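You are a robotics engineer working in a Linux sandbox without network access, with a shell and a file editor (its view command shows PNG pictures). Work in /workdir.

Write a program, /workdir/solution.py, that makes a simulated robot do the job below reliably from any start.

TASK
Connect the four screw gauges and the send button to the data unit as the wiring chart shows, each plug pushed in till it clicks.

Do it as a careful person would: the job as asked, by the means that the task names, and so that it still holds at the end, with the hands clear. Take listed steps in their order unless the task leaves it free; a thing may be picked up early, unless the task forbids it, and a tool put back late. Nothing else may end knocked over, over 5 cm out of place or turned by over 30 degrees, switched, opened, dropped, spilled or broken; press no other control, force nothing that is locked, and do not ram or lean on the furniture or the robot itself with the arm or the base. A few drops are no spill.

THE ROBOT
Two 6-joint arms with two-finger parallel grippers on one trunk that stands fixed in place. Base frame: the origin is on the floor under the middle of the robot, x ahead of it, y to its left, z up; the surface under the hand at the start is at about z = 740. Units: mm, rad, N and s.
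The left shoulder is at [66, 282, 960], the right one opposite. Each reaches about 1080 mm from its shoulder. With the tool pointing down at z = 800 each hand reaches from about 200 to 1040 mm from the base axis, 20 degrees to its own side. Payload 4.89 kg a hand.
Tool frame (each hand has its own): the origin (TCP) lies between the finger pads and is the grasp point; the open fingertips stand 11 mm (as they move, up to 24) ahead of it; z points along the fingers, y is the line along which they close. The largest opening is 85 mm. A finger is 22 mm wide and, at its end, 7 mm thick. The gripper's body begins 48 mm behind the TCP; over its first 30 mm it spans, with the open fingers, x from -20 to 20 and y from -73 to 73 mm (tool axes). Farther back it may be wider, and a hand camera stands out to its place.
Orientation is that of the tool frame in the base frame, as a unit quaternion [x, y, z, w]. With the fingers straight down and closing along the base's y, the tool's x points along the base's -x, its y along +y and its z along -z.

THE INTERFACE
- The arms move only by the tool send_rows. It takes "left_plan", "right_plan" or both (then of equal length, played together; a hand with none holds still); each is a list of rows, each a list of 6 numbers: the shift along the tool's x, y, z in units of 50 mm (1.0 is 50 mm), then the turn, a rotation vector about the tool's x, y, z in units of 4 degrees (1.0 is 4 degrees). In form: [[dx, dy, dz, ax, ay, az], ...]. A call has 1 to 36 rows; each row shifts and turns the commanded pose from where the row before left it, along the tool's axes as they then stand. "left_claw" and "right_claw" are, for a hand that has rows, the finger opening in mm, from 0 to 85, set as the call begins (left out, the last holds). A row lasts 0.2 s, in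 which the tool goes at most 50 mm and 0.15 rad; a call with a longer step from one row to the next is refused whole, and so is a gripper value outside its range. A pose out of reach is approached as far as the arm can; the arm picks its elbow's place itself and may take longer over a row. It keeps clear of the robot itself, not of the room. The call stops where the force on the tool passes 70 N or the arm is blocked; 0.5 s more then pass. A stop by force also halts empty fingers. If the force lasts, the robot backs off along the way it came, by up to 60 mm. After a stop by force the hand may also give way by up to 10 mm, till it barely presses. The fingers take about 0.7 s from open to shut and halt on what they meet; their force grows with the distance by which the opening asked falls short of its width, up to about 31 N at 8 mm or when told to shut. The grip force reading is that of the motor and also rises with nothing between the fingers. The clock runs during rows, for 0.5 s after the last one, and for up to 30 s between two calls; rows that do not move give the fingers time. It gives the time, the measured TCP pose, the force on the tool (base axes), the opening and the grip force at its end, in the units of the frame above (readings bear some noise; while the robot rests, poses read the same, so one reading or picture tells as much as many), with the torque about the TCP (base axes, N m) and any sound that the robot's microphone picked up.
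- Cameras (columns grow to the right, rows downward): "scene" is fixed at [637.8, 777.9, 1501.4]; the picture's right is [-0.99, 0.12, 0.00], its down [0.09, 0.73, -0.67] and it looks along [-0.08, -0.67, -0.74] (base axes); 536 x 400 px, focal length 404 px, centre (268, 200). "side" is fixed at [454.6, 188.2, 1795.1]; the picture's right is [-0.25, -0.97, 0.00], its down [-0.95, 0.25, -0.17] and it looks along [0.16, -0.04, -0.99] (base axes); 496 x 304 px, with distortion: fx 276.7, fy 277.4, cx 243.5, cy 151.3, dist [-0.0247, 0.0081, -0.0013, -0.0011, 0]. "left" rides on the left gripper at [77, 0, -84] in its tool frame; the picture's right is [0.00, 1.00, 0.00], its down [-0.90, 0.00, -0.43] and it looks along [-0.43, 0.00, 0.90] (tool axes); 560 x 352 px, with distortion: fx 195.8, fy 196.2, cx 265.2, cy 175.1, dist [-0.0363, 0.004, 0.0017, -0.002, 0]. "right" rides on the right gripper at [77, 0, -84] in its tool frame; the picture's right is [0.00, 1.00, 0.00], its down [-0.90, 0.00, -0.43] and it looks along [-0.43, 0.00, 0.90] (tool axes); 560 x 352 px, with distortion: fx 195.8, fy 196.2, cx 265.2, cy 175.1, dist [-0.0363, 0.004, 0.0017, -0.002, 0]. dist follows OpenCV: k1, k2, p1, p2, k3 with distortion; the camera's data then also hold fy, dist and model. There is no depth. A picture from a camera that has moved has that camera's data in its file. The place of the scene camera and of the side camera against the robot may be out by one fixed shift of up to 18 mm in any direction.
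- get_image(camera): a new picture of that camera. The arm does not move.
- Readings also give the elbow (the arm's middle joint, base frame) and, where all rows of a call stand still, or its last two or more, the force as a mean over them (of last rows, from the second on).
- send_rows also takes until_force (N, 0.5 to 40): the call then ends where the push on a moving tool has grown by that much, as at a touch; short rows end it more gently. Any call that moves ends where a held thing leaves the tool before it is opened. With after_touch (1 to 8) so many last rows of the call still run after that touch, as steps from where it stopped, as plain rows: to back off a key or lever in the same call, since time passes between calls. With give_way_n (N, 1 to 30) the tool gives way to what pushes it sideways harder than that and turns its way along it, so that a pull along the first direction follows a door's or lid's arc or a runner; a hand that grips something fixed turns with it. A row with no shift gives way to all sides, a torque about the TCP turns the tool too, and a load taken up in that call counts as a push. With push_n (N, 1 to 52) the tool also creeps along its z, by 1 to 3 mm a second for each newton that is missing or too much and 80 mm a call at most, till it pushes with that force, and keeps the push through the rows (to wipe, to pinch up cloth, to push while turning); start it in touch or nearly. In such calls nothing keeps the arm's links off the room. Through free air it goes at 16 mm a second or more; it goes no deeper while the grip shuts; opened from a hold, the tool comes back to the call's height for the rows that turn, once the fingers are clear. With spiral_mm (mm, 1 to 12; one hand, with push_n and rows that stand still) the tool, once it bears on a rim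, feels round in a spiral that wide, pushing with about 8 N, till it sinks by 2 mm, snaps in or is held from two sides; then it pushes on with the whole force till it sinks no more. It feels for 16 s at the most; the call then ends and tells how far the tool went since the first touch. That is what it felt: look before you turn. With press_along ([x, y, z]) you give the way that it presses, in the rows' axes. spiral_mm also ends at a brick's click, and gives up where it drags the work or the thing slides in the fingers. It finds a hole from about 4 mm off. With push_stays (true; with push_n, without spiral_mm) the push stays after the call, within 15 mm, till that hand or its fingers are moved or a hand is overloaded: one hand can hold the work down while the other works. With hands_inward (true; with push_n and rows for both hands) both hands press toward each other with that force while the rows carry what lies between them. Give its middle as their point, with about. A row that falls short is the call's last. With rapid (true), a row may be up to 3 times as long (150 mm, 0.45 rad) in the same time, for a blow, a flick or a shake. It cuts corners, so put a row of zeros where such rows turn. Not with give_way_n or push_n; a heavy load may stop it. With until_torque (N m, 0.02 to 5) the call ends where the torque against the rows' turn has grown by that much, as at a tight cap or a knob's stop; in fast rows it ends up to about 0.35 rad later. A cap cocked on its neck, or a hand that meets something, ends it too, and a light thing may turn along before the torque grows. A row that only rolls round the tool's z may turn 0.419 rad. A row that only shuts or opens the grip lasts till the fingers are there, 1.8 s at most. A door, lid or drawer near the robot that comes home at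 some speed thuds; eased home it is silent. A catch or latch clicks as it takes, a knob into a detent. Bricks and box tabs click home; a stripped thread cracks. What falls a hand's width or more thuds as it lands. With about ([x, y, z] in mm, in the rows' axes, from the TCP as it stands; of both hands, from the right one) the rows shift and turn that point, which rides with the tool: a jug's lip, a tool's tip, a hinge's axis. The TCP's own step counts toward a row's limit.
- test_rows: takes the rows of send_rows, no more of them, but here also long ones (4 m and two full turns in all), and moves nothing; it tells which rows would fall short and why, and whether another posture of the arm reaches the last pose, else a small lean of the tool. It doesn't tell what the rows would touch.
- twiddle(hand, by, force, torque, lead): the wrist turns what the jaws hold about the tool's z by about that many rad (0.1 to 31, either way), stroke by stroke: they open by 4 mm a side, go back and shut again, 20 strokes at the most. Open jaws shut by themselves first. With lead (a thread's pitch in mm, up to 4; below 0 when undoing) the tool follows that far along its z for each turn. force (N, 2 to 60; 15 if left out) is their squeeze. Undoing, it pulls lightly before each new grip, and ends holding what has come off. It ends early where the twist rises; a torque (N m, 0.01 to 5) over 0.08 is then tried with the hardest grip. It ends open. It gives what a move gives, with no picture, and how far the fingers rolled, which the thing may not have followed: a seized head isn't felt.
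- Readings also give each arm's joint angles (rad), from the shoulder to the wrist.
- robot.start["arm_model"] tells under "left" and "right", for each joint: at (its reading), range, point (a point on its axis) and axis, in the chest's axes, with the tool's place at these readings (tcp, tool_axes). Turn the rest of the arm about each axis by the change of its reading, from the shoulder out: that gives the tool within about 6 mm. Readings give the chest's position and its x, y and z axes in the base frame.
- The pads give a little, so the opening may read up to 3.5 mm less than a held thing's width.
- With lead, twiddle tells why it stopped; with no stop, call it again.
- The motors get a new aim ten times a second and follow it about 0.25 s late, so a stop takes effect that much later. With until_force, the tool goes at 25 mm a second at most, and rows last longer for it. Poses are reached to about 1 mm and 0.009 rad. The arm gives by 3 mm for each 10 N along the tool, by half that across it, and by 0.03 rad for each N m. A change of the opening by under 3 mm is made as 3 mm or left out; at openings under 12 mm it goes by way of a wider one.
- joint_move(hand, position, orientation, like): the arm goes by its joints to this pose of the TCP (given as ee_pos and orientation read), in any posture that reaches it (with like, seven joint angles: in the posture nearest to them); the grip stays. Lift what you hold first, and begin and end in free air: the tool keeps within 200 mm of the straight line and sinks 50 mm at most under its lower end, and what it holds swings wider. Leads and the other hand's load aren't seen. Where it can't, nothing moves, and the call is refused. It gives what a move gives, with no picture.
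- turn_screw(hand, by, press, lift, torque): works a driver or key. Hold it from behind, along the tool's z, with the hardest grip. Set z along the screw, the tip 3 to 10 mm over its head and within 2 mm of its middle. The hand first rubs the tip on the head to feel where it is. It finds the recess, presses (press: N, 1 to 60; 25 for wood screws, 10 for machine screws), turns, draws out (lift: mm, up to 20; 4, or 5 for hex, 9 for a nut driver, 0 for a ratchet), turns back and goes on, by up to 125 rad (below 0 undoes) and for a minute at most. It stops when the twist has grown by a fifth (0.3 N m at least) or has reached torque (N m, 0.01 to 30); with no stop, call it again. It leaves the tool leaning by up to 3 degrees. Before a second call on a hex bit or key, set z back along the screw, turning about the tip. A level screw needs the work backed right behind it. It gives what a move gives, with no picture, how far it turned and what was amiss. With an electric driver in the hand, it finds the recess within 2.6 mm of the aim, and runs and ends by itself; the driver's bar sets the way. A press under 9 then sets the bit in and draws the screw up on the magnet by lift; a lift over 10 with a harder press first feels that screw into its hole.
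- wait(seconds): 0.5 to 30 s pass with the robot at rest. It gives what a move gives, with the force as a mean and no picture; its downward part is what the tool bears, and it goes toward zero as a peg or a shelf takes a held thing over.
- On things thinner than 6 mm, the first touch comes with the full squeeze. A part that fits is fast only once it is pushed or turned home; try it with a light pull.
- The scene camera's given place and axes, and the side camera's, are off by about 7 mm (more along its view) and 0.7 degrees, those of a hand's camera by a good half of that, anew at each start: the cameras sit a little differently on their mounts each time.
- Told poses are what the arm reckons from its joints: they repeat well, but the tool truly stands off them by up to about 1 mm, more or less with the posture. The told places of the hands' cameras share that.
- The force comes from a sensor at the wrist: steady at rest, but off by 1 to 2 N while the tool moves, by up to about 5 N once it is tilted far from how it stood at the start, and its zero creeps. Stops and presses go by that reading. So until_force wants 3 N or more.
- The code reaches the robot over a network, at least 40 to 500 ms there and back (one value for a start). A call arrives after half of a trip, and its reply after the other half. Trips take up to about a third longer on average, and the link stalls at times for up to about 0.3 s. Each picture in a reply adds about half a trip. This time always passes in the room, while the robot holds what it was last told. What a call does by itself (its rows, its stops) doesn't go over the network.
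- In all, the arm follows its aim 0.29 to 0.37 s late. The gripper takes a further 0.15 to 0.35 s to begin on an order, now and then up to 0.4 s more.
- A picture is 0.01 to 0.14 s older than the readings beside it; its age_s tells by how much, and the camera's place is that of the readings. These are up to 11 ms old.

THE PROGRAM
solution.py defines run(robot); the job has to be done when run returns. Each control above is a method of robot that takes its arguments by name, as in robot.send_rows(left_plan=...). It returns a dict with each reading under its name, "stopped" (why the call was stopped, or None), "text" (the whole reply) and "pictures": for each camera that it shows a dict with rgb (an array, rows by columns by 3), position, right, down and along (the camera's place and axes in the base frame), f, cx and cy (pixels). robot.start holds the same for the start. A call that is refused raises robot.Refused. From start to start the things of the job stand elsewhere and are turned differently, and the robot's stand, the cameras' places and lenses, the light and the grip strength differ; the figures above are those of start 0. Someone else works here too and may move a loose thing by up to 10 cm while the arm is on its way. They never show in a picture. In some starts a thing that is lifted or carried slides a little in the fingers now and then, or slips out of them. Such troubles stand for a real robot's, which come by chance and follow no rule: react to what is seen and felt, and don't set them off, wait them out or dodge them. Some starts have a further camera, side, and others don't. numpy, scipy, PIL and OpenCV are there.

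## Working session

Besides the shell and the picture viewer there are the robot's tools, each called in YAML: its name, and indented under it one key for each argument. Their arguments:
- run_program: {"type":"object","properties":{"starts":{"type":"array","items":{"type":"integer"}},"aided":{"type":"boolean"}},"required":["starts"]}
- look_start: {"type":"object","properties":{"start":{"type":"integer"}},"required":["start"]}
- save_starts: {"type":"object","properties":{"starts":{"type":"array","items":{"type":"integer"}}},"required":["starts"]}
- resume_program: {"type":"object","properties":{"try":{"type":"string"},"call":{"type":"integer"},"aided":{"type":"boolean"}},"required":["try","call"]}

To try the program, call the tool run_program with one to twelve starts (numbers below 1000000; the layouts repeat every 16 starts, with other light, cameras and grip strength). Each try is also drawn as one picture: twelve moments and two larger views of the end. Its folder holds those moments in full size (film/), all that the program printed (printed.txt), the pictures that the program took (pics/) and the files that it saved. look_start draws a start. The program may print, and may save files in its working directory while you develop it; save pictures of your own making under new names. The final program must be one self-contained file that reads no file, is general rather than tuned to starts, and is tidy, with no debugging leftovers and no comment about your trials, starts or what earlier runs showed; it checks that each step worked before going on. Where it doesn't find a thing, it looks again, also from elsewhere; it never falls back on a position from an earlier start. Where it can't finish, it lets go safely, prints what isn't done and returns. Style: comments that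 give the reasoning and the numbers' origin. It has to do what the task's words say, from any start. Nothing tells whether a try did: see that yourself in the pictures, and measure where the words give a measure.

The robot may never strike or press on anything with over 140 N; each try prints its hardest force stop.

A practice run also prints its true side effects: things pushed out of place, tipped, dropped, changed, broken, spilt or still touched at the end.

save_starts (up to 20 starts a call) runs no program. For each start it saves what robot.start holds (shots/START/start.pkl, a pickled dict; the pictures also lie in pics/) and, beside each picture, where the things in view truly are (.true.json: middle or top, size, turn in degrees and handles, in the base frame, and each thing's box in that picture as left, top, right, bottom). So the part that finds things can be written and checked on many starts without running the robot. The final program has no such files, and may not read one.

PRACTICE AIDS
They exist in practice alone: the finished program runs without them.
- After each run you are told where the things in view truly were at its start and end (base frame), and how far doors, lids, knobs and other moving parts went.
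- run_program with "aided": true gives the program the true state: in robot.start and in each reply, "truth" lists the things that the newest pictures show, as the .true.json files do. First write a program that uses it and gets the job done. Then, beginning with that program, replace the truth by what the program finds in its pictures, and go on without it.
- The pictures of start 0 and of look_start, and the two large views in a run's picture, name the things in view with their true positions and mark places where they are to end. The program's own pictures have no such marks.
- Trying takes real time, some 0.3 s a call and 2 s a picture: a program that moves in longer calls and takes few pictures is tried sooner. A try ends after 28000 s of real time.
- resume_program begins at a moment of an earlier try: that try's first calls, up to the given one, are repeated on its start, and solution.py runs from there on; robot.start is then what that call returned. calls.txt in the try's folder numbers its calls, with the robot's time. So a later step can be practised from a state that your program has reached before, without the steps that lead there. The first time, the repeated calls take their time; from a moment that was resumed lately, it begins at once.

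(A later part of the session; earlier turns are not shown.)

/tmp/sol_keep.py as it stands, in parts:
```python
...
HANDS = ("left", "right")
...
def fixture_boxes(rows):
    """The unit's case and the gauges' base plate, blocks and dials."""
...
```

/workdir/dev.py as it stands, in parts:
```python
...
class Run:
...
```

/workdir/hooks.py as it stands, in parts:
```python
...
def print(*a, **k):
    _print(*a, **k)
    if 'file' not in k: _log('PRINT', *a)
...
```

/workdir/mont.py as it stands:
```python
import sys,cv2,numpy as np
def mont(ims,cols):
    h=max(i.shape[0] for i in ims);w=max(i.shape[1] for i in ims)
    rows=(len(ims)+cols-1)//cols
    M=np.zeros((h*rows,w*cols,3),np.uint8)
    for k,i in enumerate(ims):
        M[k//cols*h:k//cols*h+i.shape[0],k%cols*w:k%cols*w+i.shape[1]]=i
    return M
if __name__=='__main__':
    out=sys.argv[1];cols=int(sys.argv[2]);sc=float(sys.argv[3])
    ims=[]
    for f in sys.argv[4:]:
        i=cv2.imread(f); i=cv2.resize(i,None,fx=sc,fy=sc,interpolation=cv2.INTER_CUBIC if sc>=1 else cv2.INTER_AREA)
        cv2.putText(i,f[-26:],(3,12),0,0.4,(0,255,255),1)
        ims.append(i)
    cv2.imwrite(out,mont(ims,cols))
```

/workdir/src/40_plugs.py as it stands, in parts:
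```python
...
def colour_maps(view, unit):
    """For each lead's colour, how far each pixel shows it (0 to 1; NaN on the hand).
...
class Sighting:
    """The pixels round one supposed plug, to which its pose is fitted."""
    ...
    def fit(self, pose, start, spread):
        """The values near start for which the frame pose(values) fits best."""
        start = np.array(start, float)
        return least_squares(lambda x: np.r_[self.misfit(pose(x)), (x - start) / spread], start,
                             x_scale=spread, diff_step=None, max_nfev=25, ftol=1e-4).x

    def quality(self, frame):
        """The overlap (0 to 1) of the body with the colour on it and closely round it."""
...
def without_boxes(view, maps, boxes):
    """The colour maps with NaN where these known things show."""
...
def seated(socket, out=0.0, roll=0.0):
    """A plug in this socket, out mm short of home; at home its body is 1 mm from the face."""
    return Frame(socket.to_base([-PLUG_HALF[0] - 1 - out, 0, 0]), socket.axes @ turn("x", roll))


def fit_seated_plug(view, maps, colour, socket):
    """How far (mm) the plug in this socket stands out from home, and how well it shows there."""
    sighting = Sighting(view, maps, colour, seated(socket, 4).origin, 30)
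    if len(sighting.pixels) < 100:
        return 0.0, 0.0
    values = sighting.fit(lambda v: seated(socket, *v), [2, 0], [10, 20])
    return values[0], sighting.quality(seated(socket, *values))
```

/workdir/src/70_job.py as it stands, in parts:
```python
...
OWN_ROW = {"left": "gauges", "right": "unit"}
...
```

```bash
cd /workdir && cat > t_black.py <<'E'
from dev import *
import collections
S=collections.defaultdict(list)
def fit2(v,m,m2,c,socket):
    s=Sighting(v,m2,c,seated(socket,4).origin,30)
    if len(s.pixels)<100: return 0,0
    x=s.fit(lambda v:seated(socket,*v),[2,0],[10,20])
    return x[0],Sighting(v,m,c,seated(socket,4).origin,30).quality(seated(socket,max(x[0],0),x[1]))
for f in sorted(glob.glob('runs/02[168]*/views.pkl')):
    if '86' in f: continue
    R=Run(f.split('/')[1])
    for h in HANDS:
        I=[i for i,m in enumerate(R.meta) if m['tag']=='survey' and m['hand']==h]
        for i in (I[0],I[4],I[-1]):
            v=R[i];m=colour_maps(v,R.U);m2=without_boxes(v,m,fixture_boxes(R.rows))
            for l,home in zip(R.links,R.meta[i]['home']):
                if l.row==OWN_ROW[h]: S[l.colour,l.row,bool(home)].append(np.r_[fit_seated_plug(v,m,l.colour,l.socket),fit2(v,m,m2,l.colour,l.socket)])
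for k,a in sorted(S.items(),key=lambda k:(k[0][2],k[0])):
    a=np.array(a)
    if k[2]: print(k,len(a),'out',np.percentile(a[:,0],[0,50,100]),'q',a[:,1].min().round(2),'| out',np.percentile(a[:,2],[0,50,100]),'q',a[:,3].min().round(2))
    else: print(k,len(a),a[:,1].max().round(2),a[:,3].max().round(2))
E
python3 t_black.py
```

```text
('black', 'unit', False) 42 0.45 0.41
('blue', 'gauges', False) 54 0.0 0.0
('blue', 'unit', False) 52 0.0 0.0
('red', 'gauges', False) 51 0.0 0.0
('red', 'unit', False) 57 0.0 0.0
('white', 'gauges', False) 42 0.09 0.05
('white', 'unit', False) 46 0.09 0.06
('yellow', 'gauges', False) 56 0.0 0.0
('yellow', 'unit', False) 55 0.0 0.0
('black', 'unit', True) 45 out [-6.02 -1.57 -0.1 ] q 0.63 | out [0.57 1.6  2.66] q 0.62
('blue', 'gauges', True) 33 out [-0.62  0.18  0.68] q 0.84 | out [1.19 2.14 3.15] q 0.8
('blue', 'unit', True) 35 out [-0.39  0.11  0.89] q 0.83 | out [0.04 2.38 3.45] q 0.79
('red', 'gauges', True) 36 out [-0.64 -0.19  0.33] q 0.84 | out [1.1  1.69 2.53] q 0.8
('red', 'unit', True) 30 out [-0.07  0.59  1.45] q 0.83 | out [2.43 3.29 4.48] q 0.77
('white', 'gauges', True) 45 out [-0.9   0.39  2.3 ] q 0.64 | out [-2.71  0.83  3.83] q 0.65
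('white', 'unit', True) 41 out [-0.96  0.04  1.21] q 0.78 | out [-1.49  1.21  2.93] q 0.77
('yellow', 'gauges', True) 31 out [-0.19  0.44  1.2 ] q 0.87 | out [0.97 2.05 2.9 ] q 0.8
('yellow', 'unit', True) 32 out [-0.59  0.21  1.  ] q 0.88 | out [-0.47  0.69  1.86] q 0.87
```

```bash
cd /workdir && wc -l src/*.py && cat mk.sh && cat src/70_job.py
```

```text
  154 src/10_base.py
   44 src/20_fixtures.py
   56 src/22_sockets.py
   34 src/24_calibrate.py
   84 src/30_chart.py
  234 src/40_plugs.py
   95 src/50_robot.py
   79 src/55_room.py
  196 src/60_plan.py
  587 src/70_job.py
 1563 total
#!/bin/bash
cd /workdir; cat src/*.py > solution.py; [ "$1" = final ] || cat hooks.py >> solution.py; python3 -m py_compile solution.py && wc -l solution.py


# ---------------------------------------------------------------------------
# The job
# ---------------------------------------------------------------------------
GOOD_SIGHT = 0.55            # plugs overlap their outline by 0.65 to 0.95, cords and shadows by under 0.5
LIFT = 20.0                  # a plug lifted this far passes over the other loose ones
MOST_FAILURES = 4            # after so many missed grasps a plug is pulled to a new place by its cord
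BACKWARD = 130.0             # a heading beyond this is near the end of the wrists' roll
ROUNDS = 80                  # nine plugs, each perhaps shifted first, and ample retries
PUSH_N = 20.0                # a plug clicks at about 15 N and slides in the fingers at about 33 N
CORD_N = 6.0                 # a seated plug comes out at about 8 N
# A plug jams if it is over 5 degrees off the socket's axis, so steps of 4 cannot miss it.
ROCKING = (-4, 4, -8, 8, -12, 12, -16)
# Hand tilts (yaw, pitch, roll) and distances for measuring the sockets.
MEASURING_VIEWS = ((0, 55, 0, 260), (35, 25, 0, 240), (0, 15, 0, 220), (-35, 25, 0, 240),
                   (0, 35, -30, 220), (0, 35, 30, 220), (0, 40, 0, 190))
# Shifts of a viewpoint for looking again from elsewhere.
ELSEWHERE = np.array([[0, 0, 0], [-30, 110, 20], [-30, -110, 20], [-80, 0, 50]], float)
OWN_ROW = {"left": "gauges", "right": "unit"}


def from_somewhere(look):
    """The result of look(shift) from the first viewpoint where it works."""
    for shift in ELSEWHERE[:-1]:
        try:
            return look(shift)
        except Trouble as trouble:
            print(f"Looking again, as {trouble}.")
    return look(ELSEWHERE[-1])


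class Lost(Trouble):
    """Nothing to work on was seen."""


class Link:
    """One plug's place in the wiring, and how far it has got."""

    def __init__(self, colour, row, index, socket):
        self.colour, self.row, self.index, self.socket = colour, row, index, socket
        self.pose = UPRIGHT.pose(seated(socket))
        self.out = None          # mm that the plug shows short of home; None for an empty socket
        self.home = False
        self.rest = None         # what out read right after the last push
        self.pushes = self.tries = self.shifts = self.snags = 0
        self.failed = []         # the grasps that did not get hold of the loose plug

    @property
    def empty(self):
        return self.out is None

    def pushed_home(self):
        self.home, self.out, self.rest = True, 0.0, None
        self.pushes += 1

    def note(self, out, quality):
        """Take in a look at the socket. A plug jumps its last 5 mm as it clicks."""
        if quality > GOOD_SIGHT and out < 14:
            self.rest = out if self.rest is None else self.rest
            # What a second push does not change is the camera's own error.
            error = np.clip(self.rest, 0, 2.5) if self.pushes > 1 else 0
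            self.out, self.home = out, out - error < 3.5 and self.pushes > 0
        elif quality < 0.42 or not self.home:
            self.out, self.home = None, False

    @property
    def needs_push(self):
        """A tug on its cord can leave a plug a little way out, so each one that looks so is pushed again.

        A reading is up to 2 mm off, but repeats to 0.5 mm.
        """
        if not self.home or self.rest is None:
            return not self.home and not self.empty
        return self.pushes < 4 and (self.out > self.rest + 1.0 or (self.pushes == 1 and self.out > 1.5))

    def __str__(self):
        return f"{self.colour} plug into socket {self.index + 1} from the left of the {self.row}"


class Job:
    def __init__(self, robot):
        self.arms = Arms(robot)
        self.rows, self.links, self.button = {}, [], None
        self.loose, self.cords = [], {}
        self.misses = np.empty((0, 3))       # places where a closer look or a pinch found nothing to take

    # ----- getting to know the bench -----

    def locate_unit(self, shift):
        self.arms.move({"right": [Frame(shift + [480, -60, 1050], tool_axes(0, 30))],
                        "left": [Frame(shift + [500, 450, 1050], tool_axes(0, 30))]})
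        score, self.rows["unit"] = find_unit(self.arms.look("right"))
        if score < 0.72:
            raise Trouble("the data unit was not found")

    def locate_gauges(self, shift):
        unit = self.rows["unit"]
        pose = aim_camera(unit.to_base([0, 350, 0]), 260, tool_axes(unit.yaw, 40), 18)
        self.arms.move({"left": [pose.shifted(shift)], "right": [self.lookout("right").shifted(shift)]})
        score, self.rows["gauges"] = find_gauges(self.arms.look("left"), unit)
        if score < 0.85:
            raise Trouble("the gauges were not found")

    def measuring_look(self, shift, yaw, pitch, roll, distance):
        """One picture of each hand's own row of sockets; both hands tilt alike, so they keep apart."""
        paths = {}
        for hand, aside, extra in (("left", 20, 20), ("right", -10, 0)):
            row = self.rows[OWN_ROW[hand]]
            pose = aim_camera(row.to_base([0, aside, 0]), distance + extra, tool_axes(row.yaw + yaw, pitch, roll), 18)
            paths[hand] = [pose.shifted(shift / 3)]
        self.arms.move(paths)
        return {hand: self.arms.look(hand) for hand in HANDS}

    def measure_rows(self, shift):
        looks = [self.measuring_look(shift, *tilt) for tilt in MEASURING_VIEWS]
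        for hand, name in OWN_ROW.items():
            self.arms.mount[hand], rows = calibrate([look[hand] for look in looks], self.rows)
            self.rows[name] = rows[name]
        return looks[-1]

    def read_wiring(self, shift, close):
        unit = self.rows["unit"]
        if shift.any():
            close = self.measuring_look(shift, *MEASURING_VIEWS[-1])
        self.arms.move({"right": [Frame(unit.to_base(shift + [-110, -50, 330]), tool_axes(unit.yaw, 58))],
                        "left": [self.lookout("left").shifted(shift)]})
        view = self.arms.look("right")
        score, chart = find_chart(view, unit)
        if score < 0.8:
            raise Trouble("the wiring chart was not found")
        wiring = read_chart(view, chart, gauge_labels(close["left"], self.rows["gauges"]),
                            unit_labels(close["right"], unit))
        self.links = [Link(colour, name, index, self.rows[name].shifted(self.rows[name].axes @ ROW_SOCKETS[name][index]))
                      for colour, name, index in wiring]

    def locate_button(self, shift):
        self.arms.move({hand: [self.lookout(hand).shifted(shift)] for hand in HANDS})
        view, unit = self.arms.look("right"), self.rows["unit"]
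        self.button = find_button(view, colour_maps(view, unit), unit)

    def prepare(self):
        from_somewhere(self.locate_unit)
        from_somewhere(self.locate_gauges)
        close = from_somewhere(self.measure_rows)
        from_somewhere(lambda shift: self.read_wiring(shift, close))
        from_somewhere(self.locate_button)

    @property
    def bench(self):
        return np.mean([row.origin[2] for row in self.rows.values()]) - SOCKET_HEIGHT

    def fixed(self, but=None):
        """The things that stand fast: the fixtures and the plugs in the sockets."""
        return fixture_boxes(self.rows) + [self.button] + [
            box for link in self.links if not link.empty and link is not but
            for box in plug_boxes(seated(link.socket, link.out))]

    def lookout(self, hand):
        """From here a hand's camera sees its half of the bench, from the sockets to the front edge."""
        row = self.rows[OWN_ROW[hand]]
        return Frame(row.to_base([-95, 40 if hand == "left" else -50, 210]), tool_axes(row.yaw))

    def survey(self, shift):
        """Check the plugs in the sockets and find the loose ones."""
        self.arms.move({hand: [self.lookout(hand).shifted(shift)] for hand in HANDS}, dict.fromkeys(HANDS, 85))
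        unit = self.rows["unit"]
        views = {hand: self.arms.look(hand) for hand in HANDS}
        maps = {hand: colour_maps(view, unit) for hand, view in views.items()}
        for hand, link in itertools.product(HANDS, self.links):
            if link.tries and link.row == OWN_ROW[hand] and not shift.any():
                link.note(*fit_seated_plug(views[hand], maps[hand], link.colour, link.socket))
        wanted = [link.colour for link in self.links if link.empty]
        found, cords = [], []
        for hand, view in views.items():
            bench_only = without_boxes(view, maps[hand], self.fixed())
            found += find_plugs(view, bench_only, unit, set(wanted))
            cords.append(find_cords(view, bench_only, unit))
        self.cords = {colour: np.concatenate([seen[colour] for seen in cords]) for colour in COLOURS}
        self.loose = []
        # The two views overlap; of two sightings of a plug, the nearer and clearer one counts.
        for plug in sorted(found, key=lambda p: p.distance / 1000 - p.quality + nearness(self.misses, p.frame, 8, 12)):
            same = [p for p in self.loose if p.colour == plug.colour]
            if (plug.quality > GOOD_SIGHT and len(same) < wanted.count(plug.colour)
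                    and all(np.linalg.norm(p.frame.origin - plug.frame.origin) > 15 for p in same)):
                self.loose.append(plug)
        for plug in self.loose:
            plug.link = self.link_for(plug)

    def link_for(self, plug):
        """A lead's ends keep their sides: the one farther left goes to the socket farther left."""
        links = sorted((link for link in self.links if link.colour == plug.colour and link.empty),
                       key=lambda link: link.socket.origin[1])
        ends = sorted((p for p in self.loose if p.colour == plug.colour), key=lambda p: p.frame.origin[1])
        if len(ends) == len(links):
            return links[ends.index(plug)]
        return links[-1] if plug.frame.axes[1, 0] > 0 else links[0]

    # ----- choosing the next step -----

    def in_the_way(self, plug):
        """All that the hand must not touch while it handles this plug."""
        return self.fixed() + [box for other in self.loose if other is not plug for box in plug_boxes(other.frame)]

    def anchors(self, colour):
        """The fixed ends of a lead: its seated plugs, or for a lead with one plug the button's case."""
        links = [link for link in self.links if link.colour == colour]
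        return [seated(link.socket) for link in links if not link.empty] + [self.button.frame] * (len(links) == 1)

    def outlook(self, changes=()):
        places = {**{plug: plug.frame for plug in self.loose}, **dict(changes)}
        anchors = {colour: self.anchors(colour) for colour in COLOURS}
        return Outlook(places, anchors, self.cords, self.fixed(), self.rows["unit"])

    def grasp_for(self, plug, grasps, *poses):
        """The first usable grasp, and one unlike those that have failed on this plug if there is one."""
        def failures(grasp):
            return sum(failed.pitch == grasp.pitch and abs(failed.roll - grasp.roll) < 8 for failed in plug.link.failed)

        return first_usable(sorted(grasps, key=failures), plug.frame, self.in_the_way(plug), *poses)

    def free_spots(self, plug, start, grasp):
        """The places, nearest first, to which the plug can be shifted and where it can be taken firmly."""
        unit, fixed, boxes = self.rows["unit"], self.fixed(), self.in_the_way(plug)
        lifted = withdrawn(grasp.pose(start), LIFT)
        shifts = grid(np.arange(-165, 31, 15), np.arange(-100, 101, 25), 0).reshape(-1, 3) @ unit.axes.T
        anchors = self.anchors(plug.colour)
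        ends = anchors + [other.frame for other in self.loose if other.colour == plug.colour and other is not plug]
        # A plug that points back at the robot is turned to point away from its lead's other end.
        aside = np.copysign(90, start.origin[1] - (ends + [plug.link.socket])[0].origin[1])
        yaw = aside if abs(start.yaw) > BACKWARD else start.yaw
        for shift in sorted(shifts, key=np.linalg.norm):
            spot = lying(*(start.origin + shift)[:2], yaw, self.bench)
            if (unit.to_local(spot.origin)[0] > -250       # 40 mm short of the bench's edge
                    and hands_for(grasp.pose(start), grasp.pose(spot))
                    and all(cord_course(spot, end, 60)[1] < CORD_LENGTH[plug.colour] for end in anchors)
                    and all(box.distance(spot.to_base(PLUG_AXIS)) > 10 for box in boxes)
                    and UPRIGHT.fits(spot, boxes, 6) and grasp.fits(spot, boxes, 4)
                    and all(clearance(lifted.shifted(part * shift), PLUG_WIDTH, fixed) > 2 for part in (0.2, 0.45, 0.7))):
                yield spot

    def try_to_shift(self, plug, cost):
        """Lay the plug somewhere else if that makes the rest of the job clearly cheaper than cost."""
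        # Taken the other way round, a plug that points backward can be turned to either side.
        grasp = self.grasp_for(plug, [grasp for grasp in FIRM_GRASPS + LIGHT_GRASPS
                                      if grasp.flip or abs(plug.frame.yaw) <= BACKWARD])
        if grasp is None or len(plug.link.failed) >= MOST_FAILURES:
            return False
        # A shift has to get past the cords that lie there now, and it stirs up the other leads:
        # that counts as half a covered plug, and so does every 100 mm of its way.
        # Each further shift of the same plug has to go farther and promise more.
        now = self.outlook()
        cost -= sum(now.cord_as_seen(plug, plug.frame, colour) for colour in COLOURS if colour != plug.colour)
        ways = {spot: np.linalg.norm(spot.origin - plug.frame.origin) for spot in self.free_spots(plug, plug.frame, grasp)}
        costs = {spot: self.outlook({plug: spot}).best_order()[0] + way / 200
                 for spot, way in ways.items() if way > min(20 * plug.link.shifts, 70)}
        if min(costs.values(), default=cost) > cost - min(0.5 + 0.4 * plug.link.shifts, 1.3):
            return False
        self.shift(plug, grasp, min(costs, key=costs.get))
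        return True

    def try_to_pull(self, link, plug=None):
        """Draw a plug that is hemmed in, or not seen at all, into the open by its cord."""
        boxes, anchors = self.in_the_way(None), self.anchors(link.colour)
        foreign = np.concatenate([self.cords[colour] for colour in COLOURS if colour != link.colour])
        start = anchors[0] if anchors else link.socket

        def away(piece):
            """Roughly the way from the plug to this piece of its cord."""
< truncated lines 284-309 >
...in hindered
                  and any(np.linalg.norm(plug.frame.origin - other.frame.origin) < 70 for other in hindered)]
        stuck = [plug for plug in plugs if len(plug.link.failed) >= MOST_FAILURES
                 or not first_usable(FIRM_GRASPS + LIGHT_GRASPS, plug.frame, self.fixed())]
        if (any(self.try_to_shift(plug, cost) for plug in hindered + beside)
                or any(self.try_to_pull(plug.link, plug) for plug in stuck)):
            return None
        # A plug that keeps failing waits until the others have changed the lie of the cords.
        for plug in sorted(plugs, key=lambda p: p.link.tries // 2):
            grasp = self.grasp_for(plug, FIRM_GRASPS, plug.link.pose)
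            if grasp:
                return self.connect(plug, grasp)
        seen = {plug.link: plug for plug in plugs}
        if looked_around and any(self.try_to_pull(link, seen.get(link)) for link in self.links if link.empty):
            return None
        raise Lost("no plug shows that can be taken")

    # ----- handling plugs -----

    def approach(self, poses, opening):
        """Take a hand that reaches all the poses to just above the first, and the other one well aside."""
        middle = np.mean([row.origin[1] for row in self.rows.values()])
        hands = hands_for(*poses)
        if not hands:
            raise Trouble("neither hand reaches that far")
        hand = hands[0] if poses[-1].origin[1] > middle else hands[-1]
        other = HANDS[hand == "left"]
        rest, sides = self.lookout(other), [pose.origin[1] for pose in poses]
        y = max(rest.origin[1], max(sides) + 400) if other == "left" else min(rest.origin[1], min(sides) - 400)
        parked = Frame([min(rest.origin[0], 600), y, rest.origin[2] + 10], rest.axes)
        self.arms.move({hand: [withdrawn(poses[0], HOVER)], other: [parked]}, {hand: opening})
        return hand

    def look_closely(self, hand, plug):
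        """Measure the plug anew, as it may have been moved meanwhile; returns the cords over it."""
        view = self.arms.look(hand)
        maps = without_boxes(view, colour_maps(view, self.rows["unit"]), self.fixed())
        fresh = fit_lying_plug(view, maps, plug.colour, plug.frame.origin, self.bench, [plug.frame.yaw])
        if fresh.quality < GOOD_SIGHT or np.linalg.norm(fresh.frame.origin - plug.frame.origin) > 10:
            self.misses = np.vstack([self.misses, plug.frame.origin])
            raise Trouble(f"the {plug.colour} plug is not where it was seen")
        plug.frame, plug.quality = fresh.frame, fresh.quality
        # Once a grasp has failed, cords beside the plug count too; but shadows there would pass for black.
        beside = set(COLOURS) - {plug.colour, "black"} if plug.link.failed else set()
        return cords_round(fresh, plug, fresh.under | plug.under | beside)

    def brush_in(self, hand, plug, grasp, cords):
        """Come down beside or behind the cords over a plug, and push them off it with the fingers.

        Left there, they would be pressed under the fingertips or carried off between the fingers.
        Returns the way back along the plug that draws it out from under them.
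        """
        shift = way_past(cords, plug.frame, grasp, self.in_the_way(plug))
        back = plug.frame.axes[:, 0] * shift[0]
        high, low = grasp.pose(plug.frame).shifted(OVER_PLUG), grasp.pose(plug.frame, CORD_CLEAR)
        entry = high.shifted(plug.frame.axes @ shift)
        self.arms.move({hand: [withdrawn(entry, 45)]})
        if self.arms.feel(hand, [entry, high.shifted(back), low.shifted(back), low], 4, step=3.0):
            raise Trouble(f"the cords over the {plug.colour} plug did not give way")
        return back

    def holds_plug(self, hand):
        """A plug reads 16 mm, or up to 19 mm if held by its edges; with a cord beside it, over 20 mm."""
        return 14.8 < self.arms.opening(hand) < 19.3

    def close_on_plug(self, hand, grasp):
        """Close the fingers; True if they hold the plug alone, and as square as that grasp can.

        A cord that is squeezed hard against a plug shoots out and jolts the arm. So the fingers
        close lightly, which lets a cord slip away, and squeeze only once they read a bare plug.
        """
        for opening in (18.5, 14.5) if grasp.steep else (19, 16):
            if self.arms.grip(hand, opening):
                return False
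        if not grasp.steep and self.arms.opening(hand) < 18.2:
            self.arms.grip(hand, 0)
        return self.holds_plug(hand) and self.arms.opening(hand) < 17.2 + abs(grasp.roll) / 10

    def pick(self, hand, plug, grasp):
        """Grip the plug; returns the tool's pose in the plug's frame."""
        cords, back = self.look_closely(hand, plug), np.zeros(3)
        plug.link.failed.append(grasp)
        if len(cords):
            back = self.brush_in(hand, plug, grasp, cords)
        else:
            self.arms.move({hand: [withdrawn(grasp.pose(plug.frame), 24)]})
        for tips in (0.5,) if grasp.steep else (1.5, CORD_CLEAR):
            pose = grasp.pose(plug.frame, tips)
            if self.arms.feel(hand, [pose], 4, step=2.0):
                if tips + self.arms.tool(hand).origin[2] - pose.origin[2] > CORD_CLEAR + 2:
                    raise Trouble(f"the fingers met something on top of the {plug.colour} plug")
                self.arms.move({hand: [withdrawn(self.arms.tool(hand), 1.2)]})
            if self.close_on_plug(hand, grasp):
                plug.link.failed.clear()
                # The pads centre the plug and turn it square to themselves, which stands it on its edge.
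                tool = self.arms.tool(hand)
                rise = PLUG_HALF[2] * (np.sqrt(2) * np.sin(np.radians(45 + abs(grasp.roll))) - 1)
                middle = tool.to_base(tool.to_local(plug.frame.origin + rise * UP) * [1, 0, 1])
                hold = Frame(middle, plug.frame.axes @ turn("x", grasp.roll)).relative(tool)
                if back.any():
                    self.arms.feel(hand, [tool.shifted(back + 2 * UP)], CORD_N, step=4.0)
                    plug.frame = plug.frame.shifted(self.arms.tool(hand).origin - tool.origin)
                return hold
            self.arms.grip(hand, grasp.opening)
        raise Trouble(f"the fingers did not close on the {plug.colour} plug alone")

    def carry(self, hand, link, path):
        """Take the held plug along these tool poses, without pulling on a cord."""
        # A cord that has caught on something may need a little more pull at the next tries.
        stopped = self.arms.feel(hand, path, CORD_N + 3 * min(link.snags, 3), step=5.0)
        if not self.holds_plug(hand):
            raise Trouble("the plug slipped out of the fingers")
        if stopped:
            link.snags += 1
            raise Trouble("the plug or its cord met something on the way")

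    def lower(self, hand, height):
        """Bring the tool down to that height, or until the plug in it rests on something."""
        tool = self.arms.tool(hand)
        self.arms.feel(hand, [tool.shifted((height - tool.origin[2]) * UP)], 4, step=3.0)

    def let_go(self, hand):
        self.arms.grip(hand, max(self.arms.opening(hand) + 6, UPRIGHT.opening))
        self.arms.move({hand: [withdrawn(self.arms.tool(hand), HOVER)]}, step=20.0)

    def shift(self, plug, grasp, spot):
        """Lay the plug on that spot."""
        plug.link.shifts += 1
        hand = self.approach([grasp.pose(plug.frame), grasp.pose(spot)], grasp.opening)
        try:
            self.pick(hand, plug, grasp)
            start = self.arms.tool(hand)
            goal = spot.carrying(plug.frame.relative(start))
            try:
                self.carry(hand, plug.link, [withdrawn(start, LIFT), goal.shifted(LIFT * UP)])
            finally:
                self.lower(hand, start.origin[2] + 0.5)
        finally:
            self.let_go(hand)

    def pull(self, link, piece, shift):
        """Pinch this piece of a cord and move it by shift, as far as it follows lightly."""
        link.failed.clear()
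        pose = CORD_GRASP.pose(piece, 0.5)
        hand = self.approach([pose], CORD_GRASP.opening)
        try:
            if self.arms.feel(hand, [pose], 4, step=3.0):
                self.arms.move({hand: [withdrawn(self.arms.tool(hand), 1.2)]})
            self.arms.grip(hand, 1)
            if not 2.5 < self.arms.opening(hand) < 7:
                self.misses = np.vstack([self.misses, piece.origin])
                raise Trouble(f"the fingers did not close on the {link.colour} cord alone")
            lifted = withdrawn(self.arms.tool(hand), LIFT)
            self.arms.feel(hand, [lifted, lifted.shifted(shift)], CORD_N, step=5.0)
            self.lower(hand, pose.origin[2] + 2)
        finally:
            self.let_go(hand)

    def held(self, hand, hold):
        """Where the plug in this hand is."""
        return self.arms.tool(hand).carrying(hold.relative(Frame(np.zeros(3), np.eye(3))))

    def push(self, hand, link, rows, **how):
        along = self.arms.tool(hand).axes.T @ link.socket.axes[:, 0]
        self.arms.send(**{hand + "_plan": [STILL] * rows}, push_n=PUSH_N, press_along=along.tolist(), **how)
        return self.arms.clicked

    def rock(self, hand, hold, link):
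        """Rock a plug that sticks in its socket about its pin, under the push. True on the click."""
        start = self.held(hand, hold)
        pin = np.array([PLUG_HALF[0] + PIN[link.colour] - 3, 0, 0])
        fixed = self.fixed(but=link)
        for angle in ROCKING:
            axes = start.axes @ turn("y", angle)
            now, home = (Frame(plug.to_base(pin) - axes @ pin, axes).carrying(hold)
                         for plug in (self.held(hand, hold), seated(link.socket)))
            if self.holds_plug(hand) and clearance(home, PLUG_WIDTH, fixed) > 1:
                self.arms.move({hand: [now]})
                if self.arms.clicked or self.push(hand, link, 4):
                    return True
        return False

    def back_out(self, hand, link, distance):
        self.arms.move({hand: [self.arms.tool(hand).shifted(-distance * link.socket.axes[:, 0])]}, step=5.0)

    def insert(self, hand, hold, link):
        """The socket's funnel takes the pin from 2.5 mm off; from farther it has to be felt for."""
        # The last stretch runs along the socket's axis, as the plug may have slid forward in the fingers.
        far, before = (seated(link.socket, PIN[link.colour] + gap).carrying(hold) for gap in (22, 7))
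        self.arms.feel(hand, [far, before], CORD_N, step=5.0)
        clicked = self.push(hand, link, 10)
        if not clicked and self.holds_plug(hand):
            self.back_out(hand, link, 12)
            self.arms.feel(hand, [before], CORD_N, step=5.0)
            clicked = (self.push(hand, link, 3, spiral_mm=7) or self.push(hand, link, 5)
                       or self.rock(hand, hold, link))
        if not clicked:
            self.back_out(hand, link, 25)
            raise Trouble(f"the {link.colour} plug did not click")
        # The click may have come at the very end of a push; one more makes sure of the full depth.
        self.push(hand, link, 3)
        link.pushed_home()

    def put_down(self, hand, hold, plug):
        """Lay the held plug on the nearest place where it can be taken up afresh."""
        here = self.held(hand, hold)
        below = lying(*here.origin[:2], here.yaw, self.bench)
        spot = next(self.free_spots(plug, below, UPRIGHT), below)
        self.arms.feel(hand, [spot.shifted(here.origin - below.origin).carrying(hold)], CORD_N, step=4.0)
        self.lower(hand, spot.carrying(hold).origin[2] + 1)

    def release(self, hand, hold, plug):
        """Let go of a plug; one that has not gone into its socket is first laid down."""
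        if hold and plug.link.empty and self.holds_plug(hand):
            self.put_down(hand, hold, plug)
        self.let_go(hand)

    def connect(self, plug, grasp):
        link = plug.link
        link.tries += 1
        hand = self.approach([grasp.pose(plug.frame), link.pose], grasp.opening)
        hold = None
        try:
            hold = self.pick(hand, plug, grasp)
            # The plug rises along the fingers, toward its cord, and passes just over the seated ones.
            above = seated(link.socket, 40).shifted(30 * UP).carrying(hold)
            self.carry(hand, link, [withdrawn(self.arms.tool(hand), 70), above])
            self.insert(hand, hold, link)
        finally:
            self.release(hand, hold, plug)

    def push_again(self, link):
        """Push a plug home that stands out a little; one that stands out far is put in anew, for its click."""
        link.tries += 1
        plug = Plug(link.colour, seated(link.socket, max(link.out, 0)))
        plug.link = link
        pose = UPRIGHT.pose(plug.frame)
        hold = plug.frame.relative(pose)
        hand = self.approach([pose], UPRIGHT.opening + 4)
        try:
            if self.arms.feel(hand, [pose], 4, step=3.0) or not self.close_on_plug(hand, UPRIGHT):
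                raise Trouble(f"the fingers did not get round the {link.colour} plug")
            if self.push(hand, link, 5) or link.home:
                self.push(hand, link, 3)
                link.pushed_home()
            else:
                self.back_out(hand, link, 20)
                link.out = None
                self.insert(hand, hold, link)
        finally:
            self.release(hand, hold, plug)

    def clear_hands(self):
        """Let go with any hand that is still down among the things, and raise it."""
        for hand in HANDS:
            if self.arms.tool(hand).origin[2] < NOMINAL_BENCH + 75:
                self.let_go(hand)

    def work(self):
        """Look, do one step and look again, until the last look finds every plug home."""
        self.prepare()
        lost = 0
        for _ in range(ROUNDS):
            try:
                self.clear_hands()
                self.survey(ELSEWHERE[lost % len(ELSEWHERE)])
                if all(link.home and not link.needs_push for link in self.links):
                    return
                self.step(looked_around=lost >= len(ELSEWHERE))
                lost = 0
            except Trouble as trouble:
                lost = lost + 1 if isinstance(trouble, Lost) else 0
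                if lost > len(ELSEWHERE):
                    raise
                print(f"Trying again, as {trouble}.")
        raise Trouble("too many steps went wrong")

    def give_up(self, trouble):
        print(f"Stopped, as {trouble}.")
        for task in [link for link in self.links if not link.home] if self.links else ["all of the wiring"]:
            print("Not done:", task)
        with contextlib.suppress(Trouble):
            self.clear_hands()


def run(robot):
    job = Job(robot)
    try:
        job.work()
    except Trouble as trouble:
        job.give_up(trouble)
    else:
        print("All plugs clicked and are seen to sit in their sockets.")
```

```bash
cd /workdir && cat src/10_base.py src/50_robot.py
```

```text
"""Wire the four screw gauges and the send button to the data unit, as the wiring chart shows.

Only the two hand cameras are used. They find the rows of sockets, calibrate themselves on
them and read the chart. Then the robot looks at the bench, does the one step that is best
done next (connect a plug, shift one that is hemmed in, push one home again) and looks again.
A plug counts as connected once it has clicked and the last look still shows it home.

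Lengths are in mm, angles in degrees and forces in N, unless a comment says otherwise.
"""
import contextlib
import functools
import itertools
from typing import NamedTuple

import cv2
import numpy as np
from scipy import ndimage
from scipy.optimize import least_squares, linear_sum_assignment
from scipy.spatial import ConvexHull
from scipy.spatial.transform import Rotation

# ---------------------------------------------------------------------------
# Sizes of the things (mm), measured by triangulation from the hand cameras
# ---------------------------------------------------------------------------
NOMINAL_BENCH = 740.0        # from the robot's description; refined when calibrating
SOCKET_HEIGHT = 45.0         # socket axes above the bench
UNIT_PITCH = 44.0            # between the data unit's five sockets
GAUGE_PITCH = 70.0           # between the four gauges' sockets

HANDS = ("left", "right")
UP = np.array([0.0, 0.0, 1.0])


def turn(axis, degrees):
    return Rotation.from_euler(axis, degrees, degrees=True).as_matrix()


def tool_axes(yaw=0.0, pitch=0.0, roll=0.0):
    """Fingers down, camera behind them looking along the heading yaw.

    pitch swings the fingertips forward; roll leans the hand about the heading.
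    """
    return turn("z", yaw) @ turn("x", roll) @ turn("y", -pitch) @ np.diag([-1.0, 1.0, -1.0])


def grid(*axes):
    """All combinations of the given coordinates; the last index picks the coordinate."""
    return np.stack(np.meshgrid(*[np.atleast_1d(a) for a in axes], indexing="ij"), -1).astype(float)


def correlation(samples, pattern):
    """Normalised correlation along the last axis; unseen samples (NaN) lower the score."""
    seen = np.isfinite(samples)
    count = np.maximum(seen.sum(-1, keepdims=True), 1)
    a = np.where(seen, samples, 0.0)
    b = seen * pattern
    a = (a - a.sum(-1, keepdims=True) / count) * seen
    b = (b - b.sum(-1, keepdims=True) / count) * seen
    score = (a * b).sum(-1) / np.sqrt((a * a).sum(-1) * (b * b).sum(-1) + 1e-6)
    return score * np.sqrt(seen.mean(-1))


class Frame:
    """An origin and axes in the base frame."""

    def __init__(self, origin, axes):
        self.origin, self.axes = np.array(origin, float), np.array(axes, float)

    def to_base(self, points):
        return np.asarray(points, float) @ self.axes.T + self.origin

    def to_local(self, points):
        return (np.asarray(points, float) - self.origin) @ self.axes

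    def relative(self, other):
        """Another frame as seen from this one."""
        return Frame(self.to_local(other.origin), self.axes.T @ other.axes)

    def carrying(self, relative):
        """The frame that stands to this one as relative says."""
        return Frame(self.to_base(relative.origin), self.axes @ relative.axes)

    def shifted(self, shift):
        return Frame(self.origin + shift, self.axes)

    @property
    def yaw(self):
        return np.degrees(np.arctan2(self.axes[1, 0], self.axes[0, 0]))


class View:
    """One picture of a hand camera, with the geometry to measure in it."""

    def __init__(self, picture, tool, opening, mount):
        self.rgb = np.asarray(picture["rgb"], np.float32)
        self.tool, self.opening = tool, opening
        self.focal = np.array([picture["f"], picture.get("fy", picture["f"])])
        self.centre = np.array([picture["cx"], picture["cy"]])
        self.dist = np.asarray(picture.get("dist", np.zeros(5)), float)
        axes = np.column_stack([picture["right"], picture["down"], picture["along"]])
        self.told = Frame(picture["position"], Rotation.from_matrix(axes).as_matrix())
        self.remount(mount)

    def remount(self, mount):
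        """Apply the camera's offset (mm, rad) from its told place."""
        self.camera = Frame(self.told.to_base(mount[:3]),
                            self.told.axes @ Rotation.from_rotvec(mount[3:]).as_matrix())

    def project(self, points):
        local = self.camera.to_local(points)
        depth = np.maximum(local[..., 2], 1e-3)
        # The lens model folds back far outside the picture, so such points are held at its rim.
        x, y = np.clip(local[..., 0] / depth, -2.2, 2.2), np.clip(local[..., 1] / depth, -2.2, 2.2)
        k1, k2, p1, p2, k3 = self.dist
        r2 = x * x + y * y
        radial = 1 + r2 * (k1 + r2 * (k2 + r2 * k3))
        u = x * radial + 2 * p1 * x * y + p2 * (r2 + 2 * x * x)
        v = y * radial + p1 * (r2 + 2 * y * y) + 2 * p2 * x * y
        return np.stack([u, v], -1) * self.focal + self.centre

    def hand_mask(self):
        """The pixels that the hand's own fingers may cover."""
        mask = np.zeros(self.rgb.shape[:2], np.uint8)
        inner = self.opening / 2
        tip = fingertip_reach(self.opening)
        for side in (-1, 1):
            pad = grid([-12, 12], side * np.array([inner - 1, inner + 13]), [tip + 1, -20])
            links = grid([-20, 20], side * np.array([inner - 1, inner + 36]), [-16, -45])
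            knuckle = grid([-20, 20], side * np.array([inner + 36, 80]), [-30, -70])
            palm = grid([-22, 22], side * np.array([0, 80]), [-46, -70])
            for part in (pad, np.concatenate([links, knuckle]), palm):
                outline = self.project(self.tool.to_base(part.reshape(-1, 3)))
                cv2.fillConvexPoly(mask, cv2.convexHull(np.round(outline).astype(np.int32)), 1)
        return mask

    def without_hand(self, image, margin=0):
        """A float copy of an image of this view, with NaN where the hand is."""
        image = image.astype(np.float32)
        image[cv2.dilate(self.hand_mask(), np.ones((2 * margin + 1,) * 2, np.uint8)) > 0] = np.nan
        return image

    def sample(self, image, points):
        """The image's values at points of the base frame; NaN outside the picture."""
        pixels = self.project(points).astype(np.float32)
        flat = pixels.reshape(-1, 2)
        width = 1024
        padded = np.resize(flat, (-(-len(flat) // width), width, 2))
        values = cv2.remap(image, padded, None, cv2.INTER_LINEAR, borderValue=[np.nan] * 4)
        return values.reshape(-1, *image.shape[2:])[:len(flat)].reshape(pixels.shape[:-1] + image.shape[2:])


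def fingertip_reach(opening):
    """How far the fingertips stand ahead of the TCP: 24 mm shut, 11 mm fully open."""
    return 24.0 - 13.0 * (opening / 85.0) ** 2.4


# ---------------------------------------------------------------------------
# Moving and looking
# ---------------------------------------------------------------------------
ROW_MM, ROW_DEGREES = 50.0, 4.0      # the units of a row
STILL = [0.0] * 6


class Trouble(Exception):
    """A step did not work out; the text says which."""


class Arms:
    """The two arms, driven by poses in the base frame."""

    def __init__(self, robot):
        self.robot = robot
        self.state = robot.start
        self.mount = {hand: np.zeros(6) for hand in HANDS}

    def tool(self, hand):
        return Frame(self.state[hand + "_ee_pos"],
                     Rotation.from_quat(self.state[hand + "_orientation"]).as_matrix())

    def opening(self, hand):
        return self.state[hand + "_gripper_width"]

    @property
    def clicked(self):
        """Whether the microphone heard a plug snap in during the last call."""
        return "snap" in str(self.state.get("heard"))

    def send(self, **orders):
        """Play rows; returns why they were stopped, if they were."""
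        try:
            self.state = self.robot.send_rows(**orders)
        except self.robot.Refused as refusal:
            raise Trouble(f"a move was refused: {refusal}") from refusal
        return self.state["stopped"]

    def plan(self, hand, path, step=45.0):
        """Rows along straight lines through the poses of path."""
        rows, here = [], self.tool(hand)
        for goal in path:
            shift = goal.origin - here.origin
            spin = Rotation.from_matrix(here.axes.T @ goal.axes).as_rotvec()
            count = int(max(np.linalg.norm(shift) / step, np.linalg.norm(spin) / 0.14)) + 1
            for k in range(count):
                axes = here.axes @ Rotation.from_rotvec(spin * k / count).as_matrix()
                rows.append([float(value) / count for value in
                             np.r_[shift @ axes / ROW_MM, np.degrees(spin) / ROW_DEGREES]])
            here = goal
        return rows

    def move(self, paths, openings=None, step=45.0):
        """Take one or both hands through free air; paths holds a list of poses for each."""
        plans = {hand: self.plan(hand, path, step) for hand, path in paths.items()}
        # One still row at the end lets the arm settle before a picture is taken.
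        length = max(map(len, plans.values())) + 1
        claws = {hand + "_claw": width for hand, width in (openings or {}).items()}
        for first in range(0, length, 36):
            part = {hand + "_plan": (rows + [STILL] * length)[first:min(first + 36, length)]
                    for hand, rows in plans.items()}
            stopped = self.send(**part, **claws)
            if stopped:
                raise Trouble("a move was stopped: " + stopped)

    def feel(self, hand, path, force, step):
        """Follow the path until the push on the tool grows by force; returns why it stopped, if it did."""
        rows = self.plan(hand, path, step)
        for first in range(0, len(rows), 36):
            stopped = self.send(**{hand + "_plan": rows[first:first + 36]}, until_force=force)
            if stopped:
                return stopped
        return None

    def grip(self, hand, opening):
        return self.send(**{hand + "_plan": [STILL] * 3, hand + "_claw": opening})

    def look(self, hand):
        picture = self.robot.get_image(camera=hand)["pictures"][hand]
        return View(picture, self.tool(hand), self.opening(hand), self.mount[hand])


CAMERA_IN_TOOL = np.array([77.0, 0.0, -84.0])


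def aim_camera(target, distance, axes, sight=12.0):
    """The tool pose that shows target at that distance, sight degrees off the fingers' direction.

    The fingertips appear 39 degrees off that direction, so smaller angles are in clear view.
    """
    ray = axes @ np.array([-np.sin(np.radians(sight)), 0.0, np.cos(np.radians(sight))])
    return Frame(target - distance * ray - axes @ CAMERA_IN_TOOL, axes)
```

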